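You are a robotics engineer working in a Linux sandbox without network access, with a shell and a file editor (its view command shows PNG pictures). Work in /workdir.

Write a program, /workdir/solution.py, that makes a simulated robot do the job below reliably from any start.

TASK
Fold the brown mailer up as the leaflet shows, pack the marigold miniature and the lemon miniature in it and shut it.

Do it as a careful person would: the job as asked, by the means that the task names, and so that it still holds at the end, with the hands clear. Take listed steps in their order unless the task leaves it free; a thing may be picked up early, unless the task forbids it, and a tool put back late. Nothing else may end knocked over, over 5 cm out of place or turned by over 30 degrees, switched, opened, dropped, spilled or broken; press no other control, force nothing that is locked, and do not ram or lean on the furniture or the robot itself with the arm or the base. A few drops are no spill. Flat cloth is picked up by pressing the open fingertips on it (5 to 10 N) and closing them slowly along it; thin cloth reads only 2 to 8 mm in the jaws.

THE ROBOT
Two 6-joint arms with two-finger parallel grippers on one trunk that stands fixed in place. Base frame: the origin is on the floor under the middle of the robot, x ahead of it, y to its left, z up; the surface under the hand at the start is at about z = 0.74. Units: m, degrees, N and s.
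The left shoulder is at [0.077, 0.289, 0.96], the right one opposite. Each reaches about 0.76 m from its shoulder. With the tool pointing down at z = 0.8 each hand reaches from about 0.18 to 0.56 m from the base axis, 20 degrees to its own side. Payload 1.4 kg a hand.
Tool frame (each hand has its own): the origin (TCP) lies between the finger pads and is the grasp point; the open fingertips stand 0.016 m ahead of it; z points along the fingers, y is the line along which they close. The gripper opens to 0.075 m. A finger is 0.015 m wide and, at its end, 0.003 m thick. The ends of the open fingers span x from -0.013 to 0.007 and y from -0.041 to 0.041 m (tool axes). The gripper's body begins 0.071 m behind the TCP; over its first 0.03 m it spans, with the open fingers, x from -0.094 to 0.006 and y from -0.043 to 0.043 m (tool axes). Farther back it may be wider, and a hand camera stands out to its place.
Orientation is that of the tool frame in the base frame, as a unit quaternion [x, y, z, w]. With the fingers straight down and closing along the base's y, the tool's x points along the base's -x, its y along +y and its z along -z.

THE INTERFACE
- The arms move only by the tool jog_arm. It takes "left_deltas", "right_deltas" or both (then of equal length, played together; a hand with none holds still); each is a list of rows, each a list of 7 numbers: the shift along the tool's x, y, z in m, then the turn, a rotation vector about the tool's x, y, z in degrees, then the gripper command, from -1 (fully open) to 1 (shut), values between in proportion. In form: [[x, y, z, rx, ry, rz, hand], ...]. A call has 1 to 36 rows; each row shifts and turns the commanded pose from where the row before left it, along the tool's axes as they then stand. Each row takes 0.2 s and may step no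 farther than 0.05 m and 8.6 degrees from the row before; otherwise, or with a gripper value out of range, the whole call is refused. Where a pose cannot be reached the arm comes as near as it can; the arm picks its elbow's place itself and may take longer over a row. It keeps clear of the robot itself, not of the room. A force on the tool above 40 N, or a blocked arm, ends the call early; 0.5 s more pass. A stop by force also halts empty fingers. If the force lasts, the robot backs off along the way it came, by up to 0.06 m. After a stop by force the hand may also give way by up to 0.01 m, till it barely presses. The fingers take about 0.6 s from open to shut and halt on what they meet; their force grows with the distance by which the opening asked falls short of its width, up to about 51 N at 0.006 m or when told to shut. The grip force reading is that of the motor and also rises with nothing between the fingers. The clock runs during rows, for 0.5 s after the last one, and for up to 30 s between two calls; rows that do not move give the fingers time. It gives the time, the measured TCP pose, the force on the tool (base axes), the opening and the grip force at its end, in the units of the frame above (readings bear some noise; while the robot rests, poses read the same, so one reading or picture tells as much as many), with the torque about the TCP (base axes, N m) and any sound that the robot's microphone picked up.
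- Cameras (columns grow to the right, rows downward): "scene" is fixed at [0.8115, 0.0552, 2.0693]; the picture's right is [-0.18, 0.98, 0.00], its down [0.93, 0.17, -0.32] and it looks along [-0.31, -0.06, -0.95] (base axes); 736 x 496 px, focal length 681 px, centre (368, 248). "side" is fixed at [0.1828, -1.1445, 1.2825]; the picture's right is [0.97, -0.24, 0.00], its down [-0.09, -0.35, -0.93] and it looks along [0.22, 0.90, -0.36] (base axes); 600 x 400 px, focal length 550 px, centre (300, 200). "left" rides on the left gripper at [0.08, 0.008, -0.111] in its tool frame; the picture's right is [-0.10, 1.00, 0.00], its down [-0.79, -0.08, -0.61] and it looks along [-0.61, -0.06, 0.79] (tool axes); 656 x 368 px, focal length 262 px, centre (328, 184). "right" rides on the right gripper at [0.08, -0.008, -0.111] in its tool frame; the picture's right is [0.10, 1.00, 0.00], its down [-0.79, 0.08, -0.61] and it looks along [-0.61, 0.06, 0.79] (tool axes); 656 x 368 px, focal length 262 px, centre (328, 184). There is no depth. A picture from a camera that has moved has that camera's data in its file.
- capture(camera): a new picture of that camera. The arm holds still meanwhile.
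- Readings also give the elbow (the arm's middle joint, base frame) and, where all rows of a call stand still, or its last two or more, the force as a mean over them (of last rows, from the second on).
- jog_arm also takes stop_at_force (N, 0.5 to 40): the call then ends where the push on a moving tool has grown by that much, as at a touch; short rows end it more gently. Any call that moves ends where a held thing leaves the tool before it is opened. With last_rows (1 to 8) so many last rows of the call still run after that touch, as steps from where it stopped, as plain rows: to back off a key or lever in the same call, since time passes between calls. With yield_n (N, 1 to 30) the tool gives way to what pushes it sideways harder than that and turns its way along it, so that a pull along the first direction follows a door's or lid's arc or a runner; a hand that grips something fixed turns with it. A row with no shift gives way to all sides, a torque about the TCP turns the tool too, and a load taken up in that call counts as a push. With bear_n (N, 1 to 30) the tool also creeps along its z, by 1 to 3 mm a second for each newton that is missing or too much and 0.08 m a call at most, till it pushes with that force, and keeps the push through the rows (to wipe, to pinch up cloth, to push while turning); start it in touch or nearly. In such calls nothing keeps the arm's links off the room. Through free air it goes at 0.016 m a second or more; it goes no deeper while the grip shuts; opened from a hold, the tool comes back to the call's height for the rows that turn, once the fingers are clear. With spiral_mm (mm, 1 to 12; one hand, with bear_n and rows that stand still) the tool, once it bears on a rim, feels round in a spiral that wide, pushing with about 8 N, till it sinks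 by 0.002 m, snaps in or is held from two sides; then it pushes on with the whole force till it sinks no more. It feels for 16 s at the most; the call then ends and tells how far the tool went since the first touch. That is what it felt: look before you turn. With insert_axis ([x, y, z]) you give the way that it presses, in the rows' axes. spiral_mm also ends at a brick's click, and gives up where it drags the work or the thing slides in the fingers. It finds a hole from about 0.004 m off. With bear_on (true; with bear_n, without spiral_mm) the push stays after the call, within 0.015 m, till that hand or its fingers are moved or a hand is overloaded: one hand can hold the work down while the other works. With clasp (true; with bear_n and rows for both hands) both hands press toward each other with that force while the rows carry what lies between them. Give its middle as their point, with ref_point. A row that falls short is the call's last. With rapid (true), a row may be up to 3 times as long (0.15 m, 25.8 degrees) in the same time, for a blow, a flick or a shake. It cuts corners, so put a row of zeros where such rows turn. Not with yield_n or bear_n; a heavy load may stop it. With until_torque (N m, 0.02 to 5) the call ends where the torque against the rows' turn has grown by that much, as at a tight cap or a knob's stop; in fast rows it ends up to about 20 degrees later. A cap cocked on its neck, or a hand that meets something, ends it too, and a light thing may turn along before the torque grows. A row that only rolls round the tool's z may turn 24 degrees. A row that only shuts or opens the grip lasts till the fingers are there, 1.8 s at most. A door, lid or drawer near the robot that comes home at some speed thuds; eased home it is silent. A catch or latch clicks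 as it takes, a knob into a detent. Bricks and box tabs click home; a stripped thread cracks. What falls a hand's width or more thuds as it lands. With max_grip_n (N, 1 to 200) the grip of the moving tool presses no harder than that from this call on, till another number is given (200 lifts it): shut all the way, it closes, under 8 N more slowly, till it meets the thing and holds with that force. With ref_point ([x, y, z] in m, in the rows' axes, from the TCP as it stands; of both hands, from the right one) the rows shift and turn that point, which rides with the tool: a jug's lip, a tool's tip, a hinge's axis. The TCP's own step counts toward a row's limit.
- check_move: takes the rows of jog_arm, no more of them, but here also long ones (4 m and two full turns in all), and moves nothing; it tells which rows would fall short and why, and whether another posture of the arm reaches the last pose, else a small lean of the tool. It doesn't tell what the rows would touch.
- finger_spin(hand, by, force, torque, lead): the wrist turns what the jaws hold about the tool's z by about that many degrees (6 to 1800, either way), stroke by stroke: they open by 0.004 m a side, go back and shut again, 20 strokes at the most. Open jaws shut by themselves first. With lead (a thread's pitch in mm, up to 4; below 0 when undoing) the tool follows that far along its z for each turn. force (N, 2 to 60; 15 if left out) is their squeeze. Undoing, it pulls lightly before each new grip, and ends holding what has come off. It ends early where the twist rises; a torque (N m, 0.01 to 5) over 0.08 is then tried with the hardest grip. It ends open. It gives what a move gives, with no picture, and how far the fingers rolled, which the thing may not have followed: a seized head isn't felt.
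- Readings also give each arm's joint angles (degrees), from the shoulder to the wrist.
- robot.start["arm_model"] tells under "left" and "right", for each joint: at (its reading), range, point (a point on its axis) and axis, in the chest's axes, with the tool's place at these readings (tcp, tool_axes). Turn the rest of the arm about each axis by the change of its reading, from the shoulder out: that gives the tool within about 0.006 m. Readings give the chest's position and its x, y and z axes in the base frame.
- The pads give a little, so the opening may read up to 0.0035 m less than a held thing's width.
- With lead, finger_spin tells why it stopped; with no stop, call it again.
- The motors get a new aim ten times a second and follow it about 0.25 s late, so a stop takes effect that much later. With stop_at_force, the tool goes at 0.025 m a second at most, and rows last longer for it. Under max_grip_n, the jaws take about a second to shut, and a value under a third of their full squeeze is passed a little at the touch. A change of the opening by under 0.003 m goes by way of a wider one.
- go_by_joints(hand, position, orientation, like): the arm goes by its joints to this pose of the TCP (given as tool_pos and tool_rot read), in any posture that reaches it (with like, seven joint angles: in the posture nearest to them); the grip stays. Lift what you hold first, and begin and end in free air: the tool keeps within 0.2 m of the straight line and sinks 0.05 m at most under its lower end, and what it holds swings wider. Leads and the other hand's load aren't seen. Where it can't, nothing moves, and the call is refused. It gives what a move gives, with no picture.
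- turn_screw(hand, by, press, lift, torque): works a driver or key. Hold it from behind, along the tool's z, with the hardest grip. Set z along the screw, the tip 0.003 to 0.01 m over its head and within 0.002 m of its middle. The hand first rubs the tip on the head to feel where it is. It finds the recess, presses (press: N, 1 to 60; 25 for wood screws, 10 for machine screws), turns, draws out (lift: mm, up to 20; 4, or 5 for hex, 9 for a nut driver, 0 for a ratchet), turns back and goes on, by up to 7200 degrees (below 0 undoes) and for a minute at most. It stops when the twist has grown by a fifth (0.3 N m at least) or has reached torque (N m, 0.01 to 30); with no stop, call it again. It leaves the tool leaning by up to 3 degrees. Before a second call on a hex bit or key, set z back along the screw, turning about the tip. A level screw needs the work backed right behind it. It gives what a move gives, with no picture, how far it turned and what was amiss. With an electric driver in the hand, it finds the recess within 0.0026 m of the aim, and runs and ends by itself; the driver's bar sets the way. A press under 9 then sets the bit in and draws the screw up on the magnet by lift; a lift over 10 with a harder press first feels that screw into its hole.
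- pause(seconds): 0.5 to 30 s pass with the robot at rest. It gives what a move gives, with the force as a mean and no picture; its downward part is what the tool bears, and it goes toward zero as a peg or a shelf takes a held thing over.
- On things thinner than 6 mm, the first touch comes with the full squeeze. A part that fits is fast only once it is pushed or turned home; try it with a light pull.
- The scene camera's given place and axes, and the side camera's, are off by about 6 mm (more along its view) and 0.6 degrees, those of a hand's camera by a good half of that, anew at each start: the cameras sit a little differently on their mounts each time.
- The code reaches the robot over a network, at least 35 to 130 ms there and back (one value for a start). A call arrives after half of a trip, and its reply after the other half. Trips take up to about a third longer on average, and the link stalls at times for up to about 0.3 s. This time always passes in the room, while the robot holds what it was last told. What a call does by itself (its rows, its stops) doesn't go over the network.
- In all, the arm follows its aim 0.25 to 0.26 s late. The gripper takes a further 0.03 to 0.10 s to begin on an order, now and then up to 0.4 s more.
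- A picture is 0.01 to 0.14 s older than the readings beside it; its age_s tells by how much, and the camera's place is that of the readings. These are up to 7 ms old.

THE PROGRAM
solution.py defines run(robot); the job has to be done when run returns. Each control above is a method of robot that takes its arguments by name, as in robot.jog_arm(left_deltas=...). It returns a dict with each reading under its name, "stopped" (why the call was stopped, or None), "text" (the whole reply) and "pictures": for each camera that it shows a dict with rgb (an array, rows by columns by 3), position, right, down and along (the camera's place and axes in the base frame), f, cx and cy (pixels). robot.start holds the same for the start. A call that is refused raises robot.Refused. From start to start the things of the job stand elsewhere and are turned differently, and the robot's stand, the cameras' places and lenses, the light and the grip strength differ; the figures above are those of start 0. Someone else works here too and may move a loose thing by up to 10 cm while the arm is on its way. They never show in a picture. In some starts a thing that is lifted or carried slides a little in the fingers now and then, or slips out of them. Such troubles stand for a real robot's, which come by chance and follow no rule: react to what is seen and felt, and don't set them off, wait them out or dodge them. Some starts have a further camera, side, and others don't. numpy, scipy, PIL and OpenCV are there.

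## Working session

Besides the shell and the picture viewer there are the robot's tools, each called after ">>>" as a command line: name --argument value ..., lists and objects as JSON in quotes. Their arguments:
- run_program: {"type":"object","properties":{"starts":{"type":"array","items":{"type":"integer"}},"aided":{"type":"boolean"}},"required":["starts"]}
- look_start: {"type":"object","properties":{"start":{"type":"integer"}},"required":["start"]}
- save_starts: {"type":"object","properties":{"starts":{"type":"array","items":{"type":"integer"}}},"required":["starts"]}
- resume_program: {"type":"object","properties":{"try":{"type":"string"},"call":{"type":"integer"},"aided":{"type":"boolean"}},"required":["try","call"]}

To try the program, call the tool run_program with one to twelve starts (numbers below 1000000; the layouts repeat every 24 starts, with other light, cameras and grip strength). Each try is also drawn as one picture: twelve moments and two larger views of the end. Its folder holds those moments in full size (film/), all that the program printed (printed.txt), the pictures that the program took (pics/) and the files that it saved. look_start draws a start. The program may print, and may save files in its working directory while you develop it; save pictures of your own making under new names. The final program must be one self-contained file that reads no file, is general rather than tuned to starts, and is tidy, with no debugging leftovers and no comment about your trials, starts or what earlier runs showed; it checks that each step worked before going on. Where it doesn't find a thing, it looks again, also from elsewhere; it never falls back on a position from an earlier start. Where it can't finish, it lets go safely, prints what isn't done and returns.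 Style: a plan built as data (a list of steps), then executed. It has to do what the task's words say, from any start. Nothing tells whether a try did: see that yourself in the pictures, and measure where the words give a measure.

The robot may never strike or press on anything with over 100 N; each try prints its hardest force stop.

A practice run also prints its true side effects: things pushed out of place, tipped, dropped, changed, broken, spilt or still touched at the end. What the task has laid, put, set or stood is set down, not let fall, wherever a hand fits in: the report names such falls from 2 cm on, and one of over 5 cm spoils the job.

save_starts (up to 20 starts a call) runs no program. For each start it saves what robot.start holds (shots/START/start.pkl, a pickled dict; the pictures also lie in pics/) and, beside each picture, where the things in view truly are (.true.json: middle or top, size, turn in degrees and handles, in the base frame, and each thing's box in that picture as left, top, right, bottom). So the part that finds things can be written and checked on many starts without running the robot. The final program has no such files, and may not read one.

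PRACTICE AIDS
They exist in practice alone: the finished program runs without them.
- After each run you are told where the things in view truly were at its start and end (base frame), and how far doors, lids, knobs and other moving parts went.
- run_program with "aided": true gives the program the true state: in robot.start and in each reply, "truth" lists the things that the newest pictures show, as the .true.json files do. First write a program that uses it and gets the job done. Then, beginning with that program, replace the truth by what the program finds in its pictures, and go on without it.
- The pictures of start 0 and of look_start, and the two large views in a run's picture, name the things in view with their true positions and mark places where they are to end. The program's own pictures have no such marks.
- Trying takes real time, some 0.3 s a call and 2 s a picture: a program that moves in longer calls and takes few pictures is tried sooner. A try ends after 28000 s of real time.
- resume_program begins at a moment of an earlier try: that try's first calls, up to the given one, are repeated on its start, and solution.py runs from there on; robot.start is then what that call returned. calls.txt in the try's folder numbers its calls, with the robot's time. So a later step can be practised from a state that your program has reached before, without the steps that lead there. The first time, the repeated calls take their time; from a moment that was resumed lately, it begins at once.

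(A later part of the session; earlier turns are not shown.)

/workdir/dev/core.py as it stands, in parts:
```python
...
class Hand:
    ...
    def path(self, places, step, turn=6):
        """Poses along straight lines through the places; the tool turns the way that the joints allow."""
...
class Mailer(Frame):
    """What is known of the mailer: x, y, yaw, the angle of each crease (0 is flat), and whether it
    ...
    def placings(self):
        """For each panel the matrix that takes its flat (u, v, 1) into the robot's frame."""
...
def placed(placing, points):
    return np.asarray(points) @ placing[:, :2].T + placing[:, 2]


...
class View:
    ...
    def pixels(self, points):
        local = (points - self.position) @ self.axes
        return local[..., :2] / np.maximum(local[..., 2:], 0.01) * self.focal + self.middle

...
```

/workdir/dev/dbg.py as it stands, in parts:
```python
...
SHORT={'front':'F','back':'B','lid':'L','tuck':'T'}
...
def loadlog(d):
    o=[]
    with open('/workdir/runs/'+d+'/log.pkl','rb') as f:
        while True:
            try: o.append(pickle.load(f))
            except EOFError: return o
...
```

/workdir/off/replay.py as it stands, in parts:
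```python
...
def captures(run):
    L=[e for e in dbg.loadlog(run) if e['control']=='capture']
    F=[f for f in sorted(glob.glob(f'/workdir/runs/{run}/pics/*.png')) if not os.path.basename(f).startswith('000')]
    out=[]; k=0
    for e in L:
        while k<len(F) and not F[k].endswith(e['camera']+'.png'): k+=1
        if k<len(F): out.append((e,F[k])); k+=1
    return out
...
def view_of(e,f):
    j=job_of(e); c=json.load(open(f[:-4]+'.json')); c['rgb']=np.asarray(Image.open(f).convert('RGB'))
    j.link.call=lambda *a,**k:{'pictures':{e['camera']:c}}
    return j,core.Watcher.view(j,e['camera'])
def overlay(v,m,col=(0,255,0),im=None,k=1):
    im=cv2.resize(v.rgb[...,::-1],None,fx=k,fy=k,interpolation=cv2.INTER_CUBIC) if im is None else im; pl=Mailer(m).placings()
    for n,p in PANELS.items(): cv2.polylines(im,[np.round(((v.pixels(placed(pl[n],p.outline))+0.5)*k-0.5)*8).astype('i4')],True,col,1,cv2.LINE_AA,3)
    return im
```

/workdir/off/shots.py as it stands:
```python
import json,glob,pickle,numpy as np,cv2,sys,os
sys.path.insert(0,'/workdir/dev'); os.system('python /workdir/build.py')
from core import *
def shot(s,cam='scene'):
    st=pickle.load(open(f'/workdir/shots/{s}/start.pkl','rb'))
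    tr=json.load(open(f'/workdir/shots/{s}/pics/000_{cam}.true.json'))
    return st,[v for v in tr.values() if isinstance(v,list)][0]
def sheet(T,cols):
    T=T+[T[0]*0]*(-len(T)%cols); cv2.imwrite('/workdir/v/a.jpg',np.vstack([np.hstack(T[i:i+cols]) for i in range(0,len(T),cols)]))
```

```bash
cd /workdir; cat dev/dbg.py; cat off/replay.py; cat seg.sh o.sh s.sh; ls runs | tail -15; ls runs/073_start0 | head
```

```text
"development harness: logs every call, lets the truth stand in for look(), resumes from a logged state"
import sys,os,pickle,inspect,copy,time
import numpy as np, core
from core import *
np.set_printoptions(precision=1,suppress=True,linewidth=200)
def P(*a):
    with open('out.txt','a') as f: print(*a,file=f)
SHORT={'front':'F','back':'B','lid':'L','tuck':'T'}
for s in('left','right'):
    for a,b in(('front ear','fe'),('back ear','be'),('wing','w'),('outer','o'),('top','t'),('inner','i')): SHORT[f'{s} {a}']=s[0]+b
LONG={v:k for k,v in SHORT.items()}
def key(n): return n[13:].replace('wall top','top').replace(' wall','').replace(' flap','').replace('lid wing','wing')
MID={k:(np.min(p.outline,0)+np.max(p.outline,0))/2 for k,p in PANELS.items()}
def chain(k): return [] if k=='base' else [k]+chain(PANELS[k].parent)
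def loadlog(d):
    o=[]
    with open('/workdir/runs/'+d+'/log.pkl','rb') as f:
        while True:
            try: o.append(pickle.load(f))
            except EOFError: return o
def variant(): return int(os.getcwd().split('start')[-1])//24
class Halt(Exception): pass
SKIP=('link','mailer','frame','left','right','hands','robot')
class Dev:
    def __init__(s,robot,resume=None,truth=True,cams=None):
        s.job=j=JOB[0](robot) if not resume else JOB[0](type('R',(),dict(start={'pictures':{},**robot.start})))
        j.link.robot=s.robot=robot; s.fake=type(robot).__name__=='Fake'; s.n=0; s.true=Mailer(); s.gauge=(np.zeros(3),0.); s.things={}; s.shown={}; s.cams=cams; s.t0=time.time()
        if resume:
            e=[e for e in loadlog(resume[0]) if e['n']==resume[1]][-1]; s.n=e['n']; s.gauge=e['gauge']; s.true.update(e['true']); s.things=e['things']
            j.mailer.update(e['mailer']); j.link.readings={**e['readings'],**robot.start}; vars(j).update(e['job'])
            for h in j.hands: vars(h).update(e['hands'][h.name])
        s.absorb(robot.start); real=j.link.call; look=j.look
        def call(control,**kw):
            try: r=real(control,**kw)
            except Trouble as t: P('   REFUSED',str(t)[:300]); raise
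            s.n+=1; s.absorb(r); s.log(control,kw,r); s.dump(control,kw); return r
        j.link.call=call
        def cheat(*a,**kw):
            if truth=='only':
                (s.job.views() if cams else s.job.view('scene')) if not s.fake else None; r=1
            else: r=look(*a,**kw); s.compare()
            if truth: j.mailer.update(s.true)
            s.dump('look',{'creases':a}); return r
        j.look=cheat
        cal=j.calibrate_all
        def calibrate_all():
            cal(); s.gauge=(np.zeros(3),0.); s.absorb(j.link.readings,s.first); t=s.true; d=wrap(j.mailer['yaw']-t['yaw']); s.gauge=(j.mailer.centre-yawed(d)@t.centre,d); s.absorb(j.link.readings,s.first)
            P('gauge',1000*(j.mailer.centre-vec(*s.first[0]['centre'])),round(d,1),*[f'\n {h.name} {h.offsets} {h.shift*1000} {h.mount[:3]*1000} {h.mount[3:]}' for h in j.hands]); s.dump('cal',{})
        j.calibrate_all=calibrate_all; s.first=[t for t in robot.start.get('truth',[]) if t['name']=='brown mailer']
    def dump(s,control,kw):
        j=s.job
        e=dict(n=s.n,control=control,camera=kw.get('camera'),creases=kw.get('creases'),gauge=s.gauge,true=dict(s.true),things=s.things,mailer=dict(j.mailer),readings={k:v for k,v in j.link.readings.items() if k not in('pictures','text','arm_model')},
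               job={k:v for k,v in vars(j).items() if k not in SKIP and not callable(v)},hands={h.name:{k:v for k,v in vars(h).items() if k not in SKIP} for h in j.hands},where=s.where())
        with open('log.pkl','ab') as f: pickle.dump(e,f)
    def g(s,p): return s.gauge[0]+yawed(s.gauge[1])@vec(*p)
    def absorb(s,r,truth=None):
        T=truth or r.get('truth') or []; m=s.true; parts={key(t['name']):t for t in T if 'now' in t}
        m.update({k:t['now'] for k,t in parts.items()})
        for t in T:
            if 'miniature' in t['name']: s.things={**s.things,t['name'].split()[0]:(*s.g(t['centre']),t['yaw']+s.gauge[1],t['tilt'])}
            if t['name']=='brown mailer':
                m['yaw']=wrap(t['yaw']+s.gauge[1]); c=s.g(t['centre']); s.tilt=t['tilt']; m['lying']=float(m['back']<3)
                if t['tilt']>3:
                    # lying on the back wall: the yaw comes from the hinges
                    ax=[p['axis'] for k,p in parts.items() if k in('back','lid','tuck') and 'axis' in p]+[-vec(*p['axis']) for k,p in parts.items() if k=='front' and 'axis' in p]
                    if ax: m['yaw']=wrap(np.degrees(np.arctan2(ax[0][1],ax[0][0]))+s.gauge[1])
                    if abs(t['tilt']-m['back'])<12: m['lying']=1.; c=c-m.axes@vec(0,0.0535*(1-cos_sin(t['tilt'])[0]),0)
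                m['x'],m['y']=c[:2]; s.z=c[2]
        miss=sorted({p for k in parts for p in chain(k) if p not in parts})
        if miss and getattr(s,'tilt',9)<3 and all('centre' in t for t in parts.values()):
            x0=vec(*[m[k] for k in miss])
            def res(x):
                pl=Mailer({**m,**dict(zip(miss,x))}).placings(); return np.r_[np.concatenate([1000*(placed(pl[k],MID[k])-s.g(t['centre'])) for k,t in parts.items()]),0.05*(x-x0)]
            m.update(zip(miss,least_squares(res,x0,max_nfev=6).x))
    def where(s):
        f=sys._getframe(); o=[]
        while f:
            if f.f_code.co_filename.endswith('core.py') and f.f_code.co_name not in('call','play','go','together','sweep','<genexpr>','<listcomp>','view','wait'): o.append(f'{f.f_code.co_name}')
            f=f.f_back
        return '<'.join(o[:2])
    def rel(s):
        m,t=s.job.mailer,s.true; d=1000*m.axes.T@(t.centre-m.centre); return d[0],d[1],wrap(t['yaw']-m['yaw'])
    def compare(s):
        m,t=s.job.mailer,s.true; P('   look err %.1f %.1f %.1f'%s.rel(),' '.join(f'{SHORT.get(k,k)}={t[k]:.0f}{m[k]-t[k]:+.0f}' for k in SHORT if abs(m[k]-t[k])>3))
    def state(s): return ' '.join(f'{SHORT[k]}={s.true[k]:.0f}' for k in SHORT if abs(s.true[k])>1.5)
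    def log(s,control,kw,r):
        j=s.job
        if r.get('stopped'): P('   STOP:',r['stopped'][:140])
        extra=[l for l in r['text'].split('\n') if l and not l.startswith(('stopped in','time','left_','right_','chest','truth','taken','stops so far')) and 'joints allow' not in l]
        if extra: P('   >>',str(extra)[:260])
        if control=='capture': return
        ch={k:s.true[k] for k in SHORT if abs(s.true[k]-s.shown.get(k,0))>2.5}; s.shown.update(ch)
        o=f"[{s.n} {r['time']:.0f}s] {s.where()}{' wait' if control=='pause' else ''}: "+' '.join(f'{SHORT[k]}={v:.0f}' for k,v in ch.items()); d=s.rel()
        if max(map(abs,d))>1.5 or getattr(s,'tilt',0): o+=' box(%.0f %.0f %.0f t%.0f)'%(*d,getattr(s,'tilt',0))
        for h in j.hands:
            if h.name+'_deltas' in kw: o+=' %s(%.0f %.0f %.1f) F(%.0f %.0f %.0f)'%(h.name[0],*h.tip,*h.frame.axes.T@h.force*[-h.sign,1,1])+(' o%.1f'%h.opening if h.opening>0.5 else '')
        if s.fake: o+='  '+s.robot.report(); s.robot.shot(f'{s.n} {s.where()[:20]}')
        P(o)
    def mark(s,tag=''): P(f"== [{s.n}] {tag} ({s.true['x']:.3f} {s.true['y']:.3f} {s.true['yaw']:.0f}) {s.state()} {s.minis()} real {time.time()-s.t0:.0f}s")
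    def minis(s):
        t=s.true; return ' '.join('%s(%.0f %.0f %.0f y%.0f t%.0f)'%(k[0],*1000*t.axes.T@(vec(*v[:3])-t.centre),wrap(v[3]-t['yaw']),v[4]) for k,v in s.things.items())
    def do(s,*steps):
        for st in steps:
            n,*a=st.split(':'); getattr(s.job,n)(*[getattr(s.job,x) if x in('left','right') and n not in('fold_ears','fold_side','fold_wing') else eval(x) if x[-1].isdigit() else x for x in a]); s.mark(st)
    def plan(s,first=0,last=99):
        core.print=P
        for i,st in list(enumerate(PLAN))[first:last]:
            ok=s.job.attempt(st._replace(action=lambda job,*a:getattr(job,st.action.__name__)(*a))); s.mark(f'{i} {st.action.__name__} {" ".join(st.arguments)}')
            if not ok: P('GAVE UP'); break
    def need(s,**k):
        if any(s.true[LONG[n]]<v for n,v in k.items()): P('NOT MET',k); raise Halt
JOB=[getattr(core,'Job',None) or core.Shutter]
def guard(f):
    def run(robot):
        try: f(robot)
        except Halt: P('HALT')
        except Trouble as e: P('TROUBLE',str(e)[:200])
        except Exception: import traceback; P('CRASH',traceback.format_exc())
    return run
"rebuild the views of a logged run"
import sys,os,glob,json; sys.path.insert(0,'/workdir/off')
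from shots import *
import dbg,core
from PIL import Image
np.set_printoptions(precision=3,suppress=True,linewidth=200)
def captures(run):
    L=[e for e in dbg.loadlog(run) if e['control']=='capture']
    F=[f for f in sorted(glob.glob(f'/workdir/runs/{run}/pics/*.png')) if not os.path.basename(f).startswith('000')]
    out=[]; k=0
    for e in L:
        while k<len(F) and not F[k].endswith(e['camera']+'.png'): k+=1
        if k<len(F): out.append((e,F[k])); k+=1
    return out
def job_of(e):
    j=dbg.JOB[0](type('R',(),dict(start={'pictures':{},**e['readings']})))
    j.mailer.update(e['mailer']); vars(j).update(e['job'])
    for h in j.hands: vars(h).update(e['hands'][h.name])
    return j
def view_of(e,f):
    j=job_of(e); c=json.load(open(f[:-4]+'.json')); c['rgb']=np.asarray(Image.open(f).convert('RGB'))
    j.link.call=lambda *a,**k:{'pictures':{e['camera']:c}}
    return j,core.Watcher.view(j,e['camera'])
def overlay(v,m,col=(0,255,0),im=None,k=1):
    im=cv2.resize(v.rgb[...,::-1],None,fx=k,fy=k,interpolation=cv2.INTER_CUBIC) if im is None else im; pl=Mailer(m).placings()
    for n,p in PANELS.items(): cv2.polylines(im,[np.round(((v.pixels(placed(pl[n],p.outline))+0.5)*k-0.5)*8).astype('i4')],True,col,1,cv2.LINE_AA,3)
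    return im
#!/bin/bash
# seg.sh run from-regex to-regex [drop] [width]: lines after the first match of from, up to the first following match of to
awk -v a="$2" -v b="$3" 'f{print; if($0~b) exit} !f&&$0~a{f=1}' /workdir/runs/$1/out.txt | grep -v -E "${4:-feel<|stand_by}" | sed -E 's/<(fold_side|fold_ears|fold_back|fold_wing|shut_lid|fold_tuck|stand_up)//; s/  +/ /g' | cut -c1-${5:-130}
#!/bin/bash
# o.sh [pattern to drop] [width] [lines] [run]
n=${4:-$(ls /workdir/runs | tail -1 | cut -c1-3)}
for d in /workdir/runs/${n}_*; do echo "#### $(basename $d)"; grep -v -E "${1:-zzzz}" $d/out.txt | cut -c1-${2:-150} | tail -${3:-70}; done
#!/bin/bash
n=${1:-$(ls /workdir/runs | tail -1 | cut -c1-3)}
date +%T; for d in /workdir/runs/${n}_*; do echo "### $(basename $d)"; grep -E "${2:-^==|^Trouble|GAVE|CRASH|STOP|>>|TROUBLE|NOT MET|REFUSED|gauge|^ left|^ right}" $d/out.txt | cut -c1-170; done
068_start4
069_start4
070_start4
071_start4
072_start4
073_start0
073_start1
073_start10
073_start15
073_start16
073_start2
073_start3
073_start5
073_start7
073_start9
calls.txt
film
film.png
log.pkl
out.txt
pics
printed.txt
solution.py
```

```bash
cd /workdir; cat off/t.py; ls off; cat off/lid.sh; cat build.py
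```

```text
import sys,os; sys.path.insert(0,'/workdir/dev'); os.chdir('/workdir/off'); os.system('python /workdir/build.py')
from sim import Fake
import dbg,core,numpy as np; dbg.P=print; dbg.Dev.dump=lambda *a:None
core.SAG[:]=0; core.PLAY[:]=0
a=dict(yaw=-90,x=0.41,y=0,seed=None,ang=None,only=None,views=((-25,35),),cols=4,size=330,span=0.46,err=0.3,minis=())
for s in sys.argv[2:]: k,v=s.split('=',1); a[k]=eval(v)
r=Fake(c=(a['x'],a['y']),yaw=a['yaw'],seed=a['seed'],ang=a['ang'],err=a['err'],minis=a['minis']); d=dbg.Dev(r,truth='only'); d.job.look()
for h in d.job.hands: h.gap=0; h.start_afresh()
try: d.do(*sys.argv[1].split(','))
except core.Trouble as e: print('TROUBLE',e,d.where()); import traceback; print([f'{f.name}:{f.lineno}' for f in traceback.extract_tb(e.__traceback__)])
if a['only']!=0: r.sheet(views=a['views'],only=a['only'],cols=a['cols'],size=a['size'],span=a['span'])
blk.py
cal0.pkl
cal0.py
cal1.py
cal2.py
cal3.py
clr.py
fg3.py
fitgap.py
fitgap2.py
fr.py
gapdata.pkl
k1.py
k2.py
k3.py
k4.py
k5.py
kin.py
kp.py
lid.sh
log.pkl
mc.py
rect.py
replay.py
sb.py
sb2.py
shots.py
sph.npy
t.py
t0.py
v1.py
v2.py
#!/bin/bash
# lid.sh stages extra-angles [more args]
st=$1; ex=$2; shift; shift
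python /workdir/off/t.py $st x=0.435 "ang={'B':87,'F':85,'L':6,'lfe':89,'lbe':89,'rfe':89,'rbe':89,'lo':90,'lt':90,'li':90,'ro':90,'rt':90,'ri':90,$ex}" "minis=((0.435,0.035,90),(0.435,-0.035,90))" "$@" 2>&1 | sed -E 's/(lfe|lbe|rfe|rbe|lo|lt|li|ro|rt|ri)=[0-9]+ //g' | cut -c1-200
import glob
open('/workdir/dev/core.py','w').write(''.join(open(f).read() for f in sorted(glob.glob('/workdir/src/[0-9]*.py'))))
```

```bash
cd /workdir; cat > off/looks.py <<'E'
"the looks of a logged run: list of (creases, prior mailer, true mailer, [(entry,file)...])"
import sys; sys.path.insert(0,'/workdir/off')
from replay import *
def looks(run):
    caps={e['n']:f for e,f in captures(run)}; out=[]; cur=[]; L=dbg.loadlog(run)
    for e in L:
        if e['control']=='capture' and 'views' in e['where'] and e['n'] in caps: cur.append((e,caps[e['n']]))
        elif e['control']=='look':
            if cur: out.append(dict(n=e['n'],creases=e['creases'],where=e['where'],prior=cur[0][0]['mailer'],true=e['true'],caps=cur,run=run))
            cur=[]
    return out
if __name__=='__main__':
    for i,l in enumerate(looks(sys.argv[1])):
        t=l['true']; print(i,l['n'],l['where'],[dbg.SHORT.get(c,c) for c in l['creases']][:8],[e['camera'] for e,_ in l['caps']],'%.3f %.3f %.0f'%(t['x'],t['y'],t['yaw']),' '.join(f'{s}={t[k]:.0f}' for k,s in dbg.SHORT.items() if abs(t[k])>2))
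E
python off/looks.py 073_start16 | cut -c1-230
```

```text
0 70 lay_sideways<fold_back [] ['scene', 'side', 'left', 'right'] 0.487 0.092 14 
1 79 lay_sideways<fold_back [] ['scene', 'side', 'left', 'right'] 0.403 -0.000 3 
2 87 lay_sideways<fold_back [] ['scene', 'side', 'left', 'right'] 0.395 -0.007 2 
3 97 fold_back<attempt ['B', 'F'] ['scene', 'side', 'right'] 0.395 -0.007 2 
4 111 fold_back<attempt ['B', 'F'] ['scene', 'side', 'right'] 0.394 -0.006 1 B=14
5 133 fold_back<attempt ['B', 'F'] ['scene', 'side', 'left', 'right'] 0.394 -0.006 1 B=84
6 147 face_mailer<stand_up ['B', 'L', 'F'] ['scene', 'side', 'left', 'right'] 0.430 0.003 -90 F=53 B=72
7 156 fold_front<attempt ['F'] ['scene', 'side', 'right'] 0.430 0.003 -90 F=53 B=72
8 169 face_mailer<fold_front ['B', 'L', 'F'] ['scene', 'side', 'left', 'right'] 0.431 0.003 -90 F=86 B=72 lfe=-6 rfe=-6
9 178 fold_ears<attempt ['B', 'L', 'F', 'rbe', 'rfe'] ['scene', 'side', 'right'] 0.433 0.000 -90 F=87 B=72 lfe=-6 rfe=-6
10 201 face_mailer<fold_ears ['B', 'L', 'F', 'rbe', 'rfe'] ['scene', 'side', 'left', 'right'] 0.433 0.000 -90 F=78 B=69 lfe=-6 rfe=89 rbe=87
11 209 fold_ears<attempt ['B', 'L', 'F', 'lbe', 'lfe'] ['scene', 'side', 'left'] 0.434 0.001 -90 F=78 B=69 lfe=-6 rfe=89 rbe=87
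12 232 face_mailer<fold_ears ['B', 'L', 'F', 'lbe', 'lfe'] ['scene', 'side', 'left', 'right'] 0.434 0.000 -90 F=78 B=70 lfe=88 lbe=89 rfe=89 rbe=86
13 240 fold_side<attempt ['B', 'L', 'F', 'lo', 'lt', 'li'] ['scene', 'side', 'left'] 0.435 0.001 -90 F=79 B=69 lfe=88 lbe=89 lo=5 lt=-13 rfe=89 rbe=86
14 250 look<fold_side ['lo', 'lt', 'li', 'B', 'L', 'F'] ['scene', 'side', 'left'] 0.434 0.001 -90 F=87 B=84 lfe=88 lbe=89 lo=5 lt=-13 rfe=88 rbe=86
15 267 look<fold_side ['lo', 'lt', 'li'] ['scene', 'side', 'left'] 0.434 0.000 -90 F=87 B=84 lfe=88 lbe=89 lo=12 lt=7 rfe=88 rbe=86
16 276 look<fold_side ['lo', 'lt', 'li'] ['scene', 'side', 'left'] 0.434 0.000 -90 F=87 B=84 lfe=88 lbe=89 lo=43 lt=8 rfe=88 rbe=86
17 299 face_mailer<fold_side ['B', 'L', 'lo', 'lt', 'li'] ['scene', 'side', 'left', 'right'] 0.434 0.000 -90 F=86 B=85 lfe=89 lbe=89 lo=90 lt=88 li=92 rfe=88 rbe=86
18 307 fold_side<attempt ['B', 'L', 'F', 'ro', 'rt', 'ri'] ['scene', 'side', 'right'] 0.435 0.000 -90 F=87 B=85 lfe=89 lbe=89 lo=90 lt=88 li=92 rfe=88 rbe=86
19 317 look<fold_side ['ro', 'rt', 'ri', 'B', 'L', 'F'] ['scene', 'side', 'right'] 0.435 0.000 -90 F=91 B=91 lfe=90 lbe=90 lo=90 lt=88 li=92 rfe=88 rbe=86
20 334 look<fold_side ['ro', 'rt', 'ri'] ['scene', 'side', 'right'] 0.434 0.000 -90 F=91 B=91 lfe=90 lbe=90 lo=90 lt=88 li=92 rfe=88 rbe=87 ro=12 rt=7
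21 343 look<fold_side ['ro', 'rt', 'ri'] ['scene', 'side', 'right'] 0.434 0.000 -90 F=91 B=91 lfe=90 lbe=90 lo=90 lt=88 li=92 rfe=89 rbe=88 ro=44 rt=9
22 366 face_mailer<fold_side ['B', 'L', 'ro', 'rt', 'ri'] ['scene', 'side', 'left', 'right'] 0.435 0.000 -90 F=91 B=91 lfe=90 lbe=90 lo=90 lt=88 li=92 rfe=90 rbe=90 ro=90 rt=88 ri=92
23 383 attempt ['base', 'F', 'B', 'L', 'T', 'rfe', 'rbe', 'rw'] ['scene', 'side', 'left', 'right'] 0.435 0.000 -90 F=91 B=91 lfe=90 lbe=90 lo=90 lt=88 li=92 rfe=90 rbe=90 ro=90 rt=88 ri=92
24 400 pack<attempt [] ['scene', 'side', 'right'] 0.435 0.000 -90 F=91 B=91 lfe=90 lbe=90 lo=90 lt=88 li=92 rfe=90 rbe=90 ro=90 rt=88 ri=92
25 418 face_mailer<pack ['B', 'L'] ['scene', 'side', 'left', 'right'] 0.432 0.004 -92 F=91 B=91 lfe=90 lbe=90 lo=90 lt=88 li=92 rfe=90 rbe=90 ro=90 rt=88 ri=92
26 435 pack<attempt [] ['scene', 'side', 'left'] 0.432 0.004 -92 F=91 B=91 lfe=90 lbe=90 lo=90 lt=88 li=92 rfe=90 rbe=90 ro=90 rt=88 ri=92
27 451 face_mailer<pack ['B', 'L'] ['scene', 'side', 'left', 'right'] 0.431 0.002 -91 F=91 B=91 lfe=90 lbe=90 lo=90 lt=88 li=92 rfe=90 rbe=90 ro=90 rt=88 ri=92
28 458 fold_wing<attempt ['B', 'L', 'lw'] ['scene', 'side', 'left'] 0.430 -0.000 -90 F=91 B=91 lfe=90 lbe=90 lo=90 lt=88 li=92 rfe=90 rbe=90 ro=90 rt=89 ri=92
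29 470 fold_wing<attempt ['L', 'lw'] ['scene', 'side', 'left'] 0.428 -0.000 -89 F=91 B=91 lfe=90 lbe=90 lw=67 lo=90 lt=88 li=92 rfe=90 rbe=90 ro=90 rt=89 ri=92
30 483 face_mailer<fold_wing ['B', 'L', 'lw'] ['scene', 'side', 'left', 'right'] 0.425 -0.002 -88 F=91 B=90 lfe=90 lbe=90 lw=87 lo=90 lt=88 li=92 rfe=90 rbe=90 ro=90 rt=89 ri=92
31 490 fold_wing<attempt ['B', 'L', 'rw'] ['scene', 'side', 'right'] 0.424 0.003 -89 F=91 B=91 lfe=90 lbe=90 lw=87 lo=90 lt=88 li=92 rfe=90 rbe=90 ro=90 rt=89 ri=92
32 502 fold_wing<attempt ['L', 'rw'] ['scene', 'side', 'right'] 0.421 0.001 -90 F=91 B=91 lfe=90 lbe=90 lw=87 lo=90 lt=89 li=92 rfe=90 rbe=90 rw=66 ro=90 rt=89 ri=91
33 515 face_mailer<fold_wing ['B', 'L', 'rw'] ['scene', 'side', 'left', 'right'] 0.420 0.010 -91 F=91 B=90 lfe=90 lbe=90 lw=87 lo=90 lt=89 li=92 rfe=90 rbe=90 rw=87 ro=90 rt=89 ri=91
34 522 fold_tuck<attempt ['B', 'L', 'T'] ['scene', 'side', 'right'] 0.419 0.015 -92 F=91 B=91 lfe=90 lbe=90 lw=87 lo=90 lt=89 li=92 rfe=90 rbe=90 rw=87 ro=90 rt=89 ri=91
35 538 face_mailer<fold_tuck ['B', 'L', 'T'] ['scene', 'side', 'left', 'right'] 0.418 0.016 -93 F=91 B=89 T=52 lfe=90 lbe=90 lw=87 lo=90 lt=89 li=92 rfe=90 rbe=90 rw=87 ro=90 rt=88 ri=91
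36 551 shut_lid<attempt ['B', 'L', 'T'] ['scene', 'side', 'right'] 0.418 0.016 -93 F=91 B=90 T=52 lfe=90 lbe=90 lw=87 lo=90 lt=89 li=92 rfe=90 rbe=90 rw=87 ro=90 rt=88 ri=91
37 567 face_mailer<shut_lid ['B', 'L', 'T'] ['scene', 'side', 'left', 'right'] 0.411 0.015 -95 F=91 B=89 L=82 T=97 lfe=90 lbe=90 lw=88 lo=90 lt=89 li=92 rfe=90 rbe=90 rw=89 ro=90 rt=88 ri=91
38 579 shut_lid<attempt ['B', 'L'] ['scene', 'side', 'left', 'right'] 0.409 0.014 -95 F=90 B=90 L=92 T=88 lfe=90 lbe=90 lw=88 lo=90 lt=89 li=92 rfe=90 rbe=90 rw=89 ro=90 rt=88 ri=91
39 586  [] ['scene', 'side', 'left', 'right'] 0.409 0.014 -95 F=90 B=90 L=92 T=88 lfe=90 lbe=90 lw=88 lo=90 lt=89 li=92 rfe=90 rbe=90 rw=89 ro=90 rt=88 ri=91
```

```bash
cd /workdir; cat > off/showlook.py <<'E'
import sys; sys.path.insert(0,'/workdir/off')
from looks import *
def crop(v,m,im,k,size=(400,300)):
    pl=Mailer(m).placings(); px=np.vstack([v.pixels(placed(pl[n],p.outline)) for n,p in PANELS.items()]); H,W=v.rgb.shape[:2]
    lo,hi=np.clip(px.min(0)-12,0,(W,H)),np.clip(px.max(0)+12,0,(W,H)); c=(lo+hi)/2; s=max((hi-lo)[0]/size[0],(hi-lo)[1]/size[1])
    M=np.array([[1/(s*k),0,size[0]/2-c[0]/s],[0,1/(s*k),size[1]/2-c[1]/s]]); return cv2.warpAffine(im,M,size,flags=cv2.INTER_AREA)
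if __name__=='__main__':
    rows=[]
    for a in sys.argv[2:]:
        run,i=a.split(':'); l=looks(run)[int(i)]; row=[]
        for e,f in l['caps']:
            j,v=view_of(e,f); im=overlay(v,l['true'],k=2) if sys.argv[1]=='o' else cv2.resize(v.rgb[...,::-1],None,fx=2,fy=2,interpolation=cv2.INTER_CUBIC); row.append(crop(v,l['true'],im,2))
        rows.append(np.hstack(row+[row[0]*0]*(4-len(row))))
    cv2.imwrite('/workdir/v/a.jpg',np.vstack(rows),[cv2.IMWRITE_JPEG_QUALITY,88])
E
python off/showlook.py n 073_start16:4 073_start16:12 073_start16:15 073_start16:35
```

```text
(no output)
```

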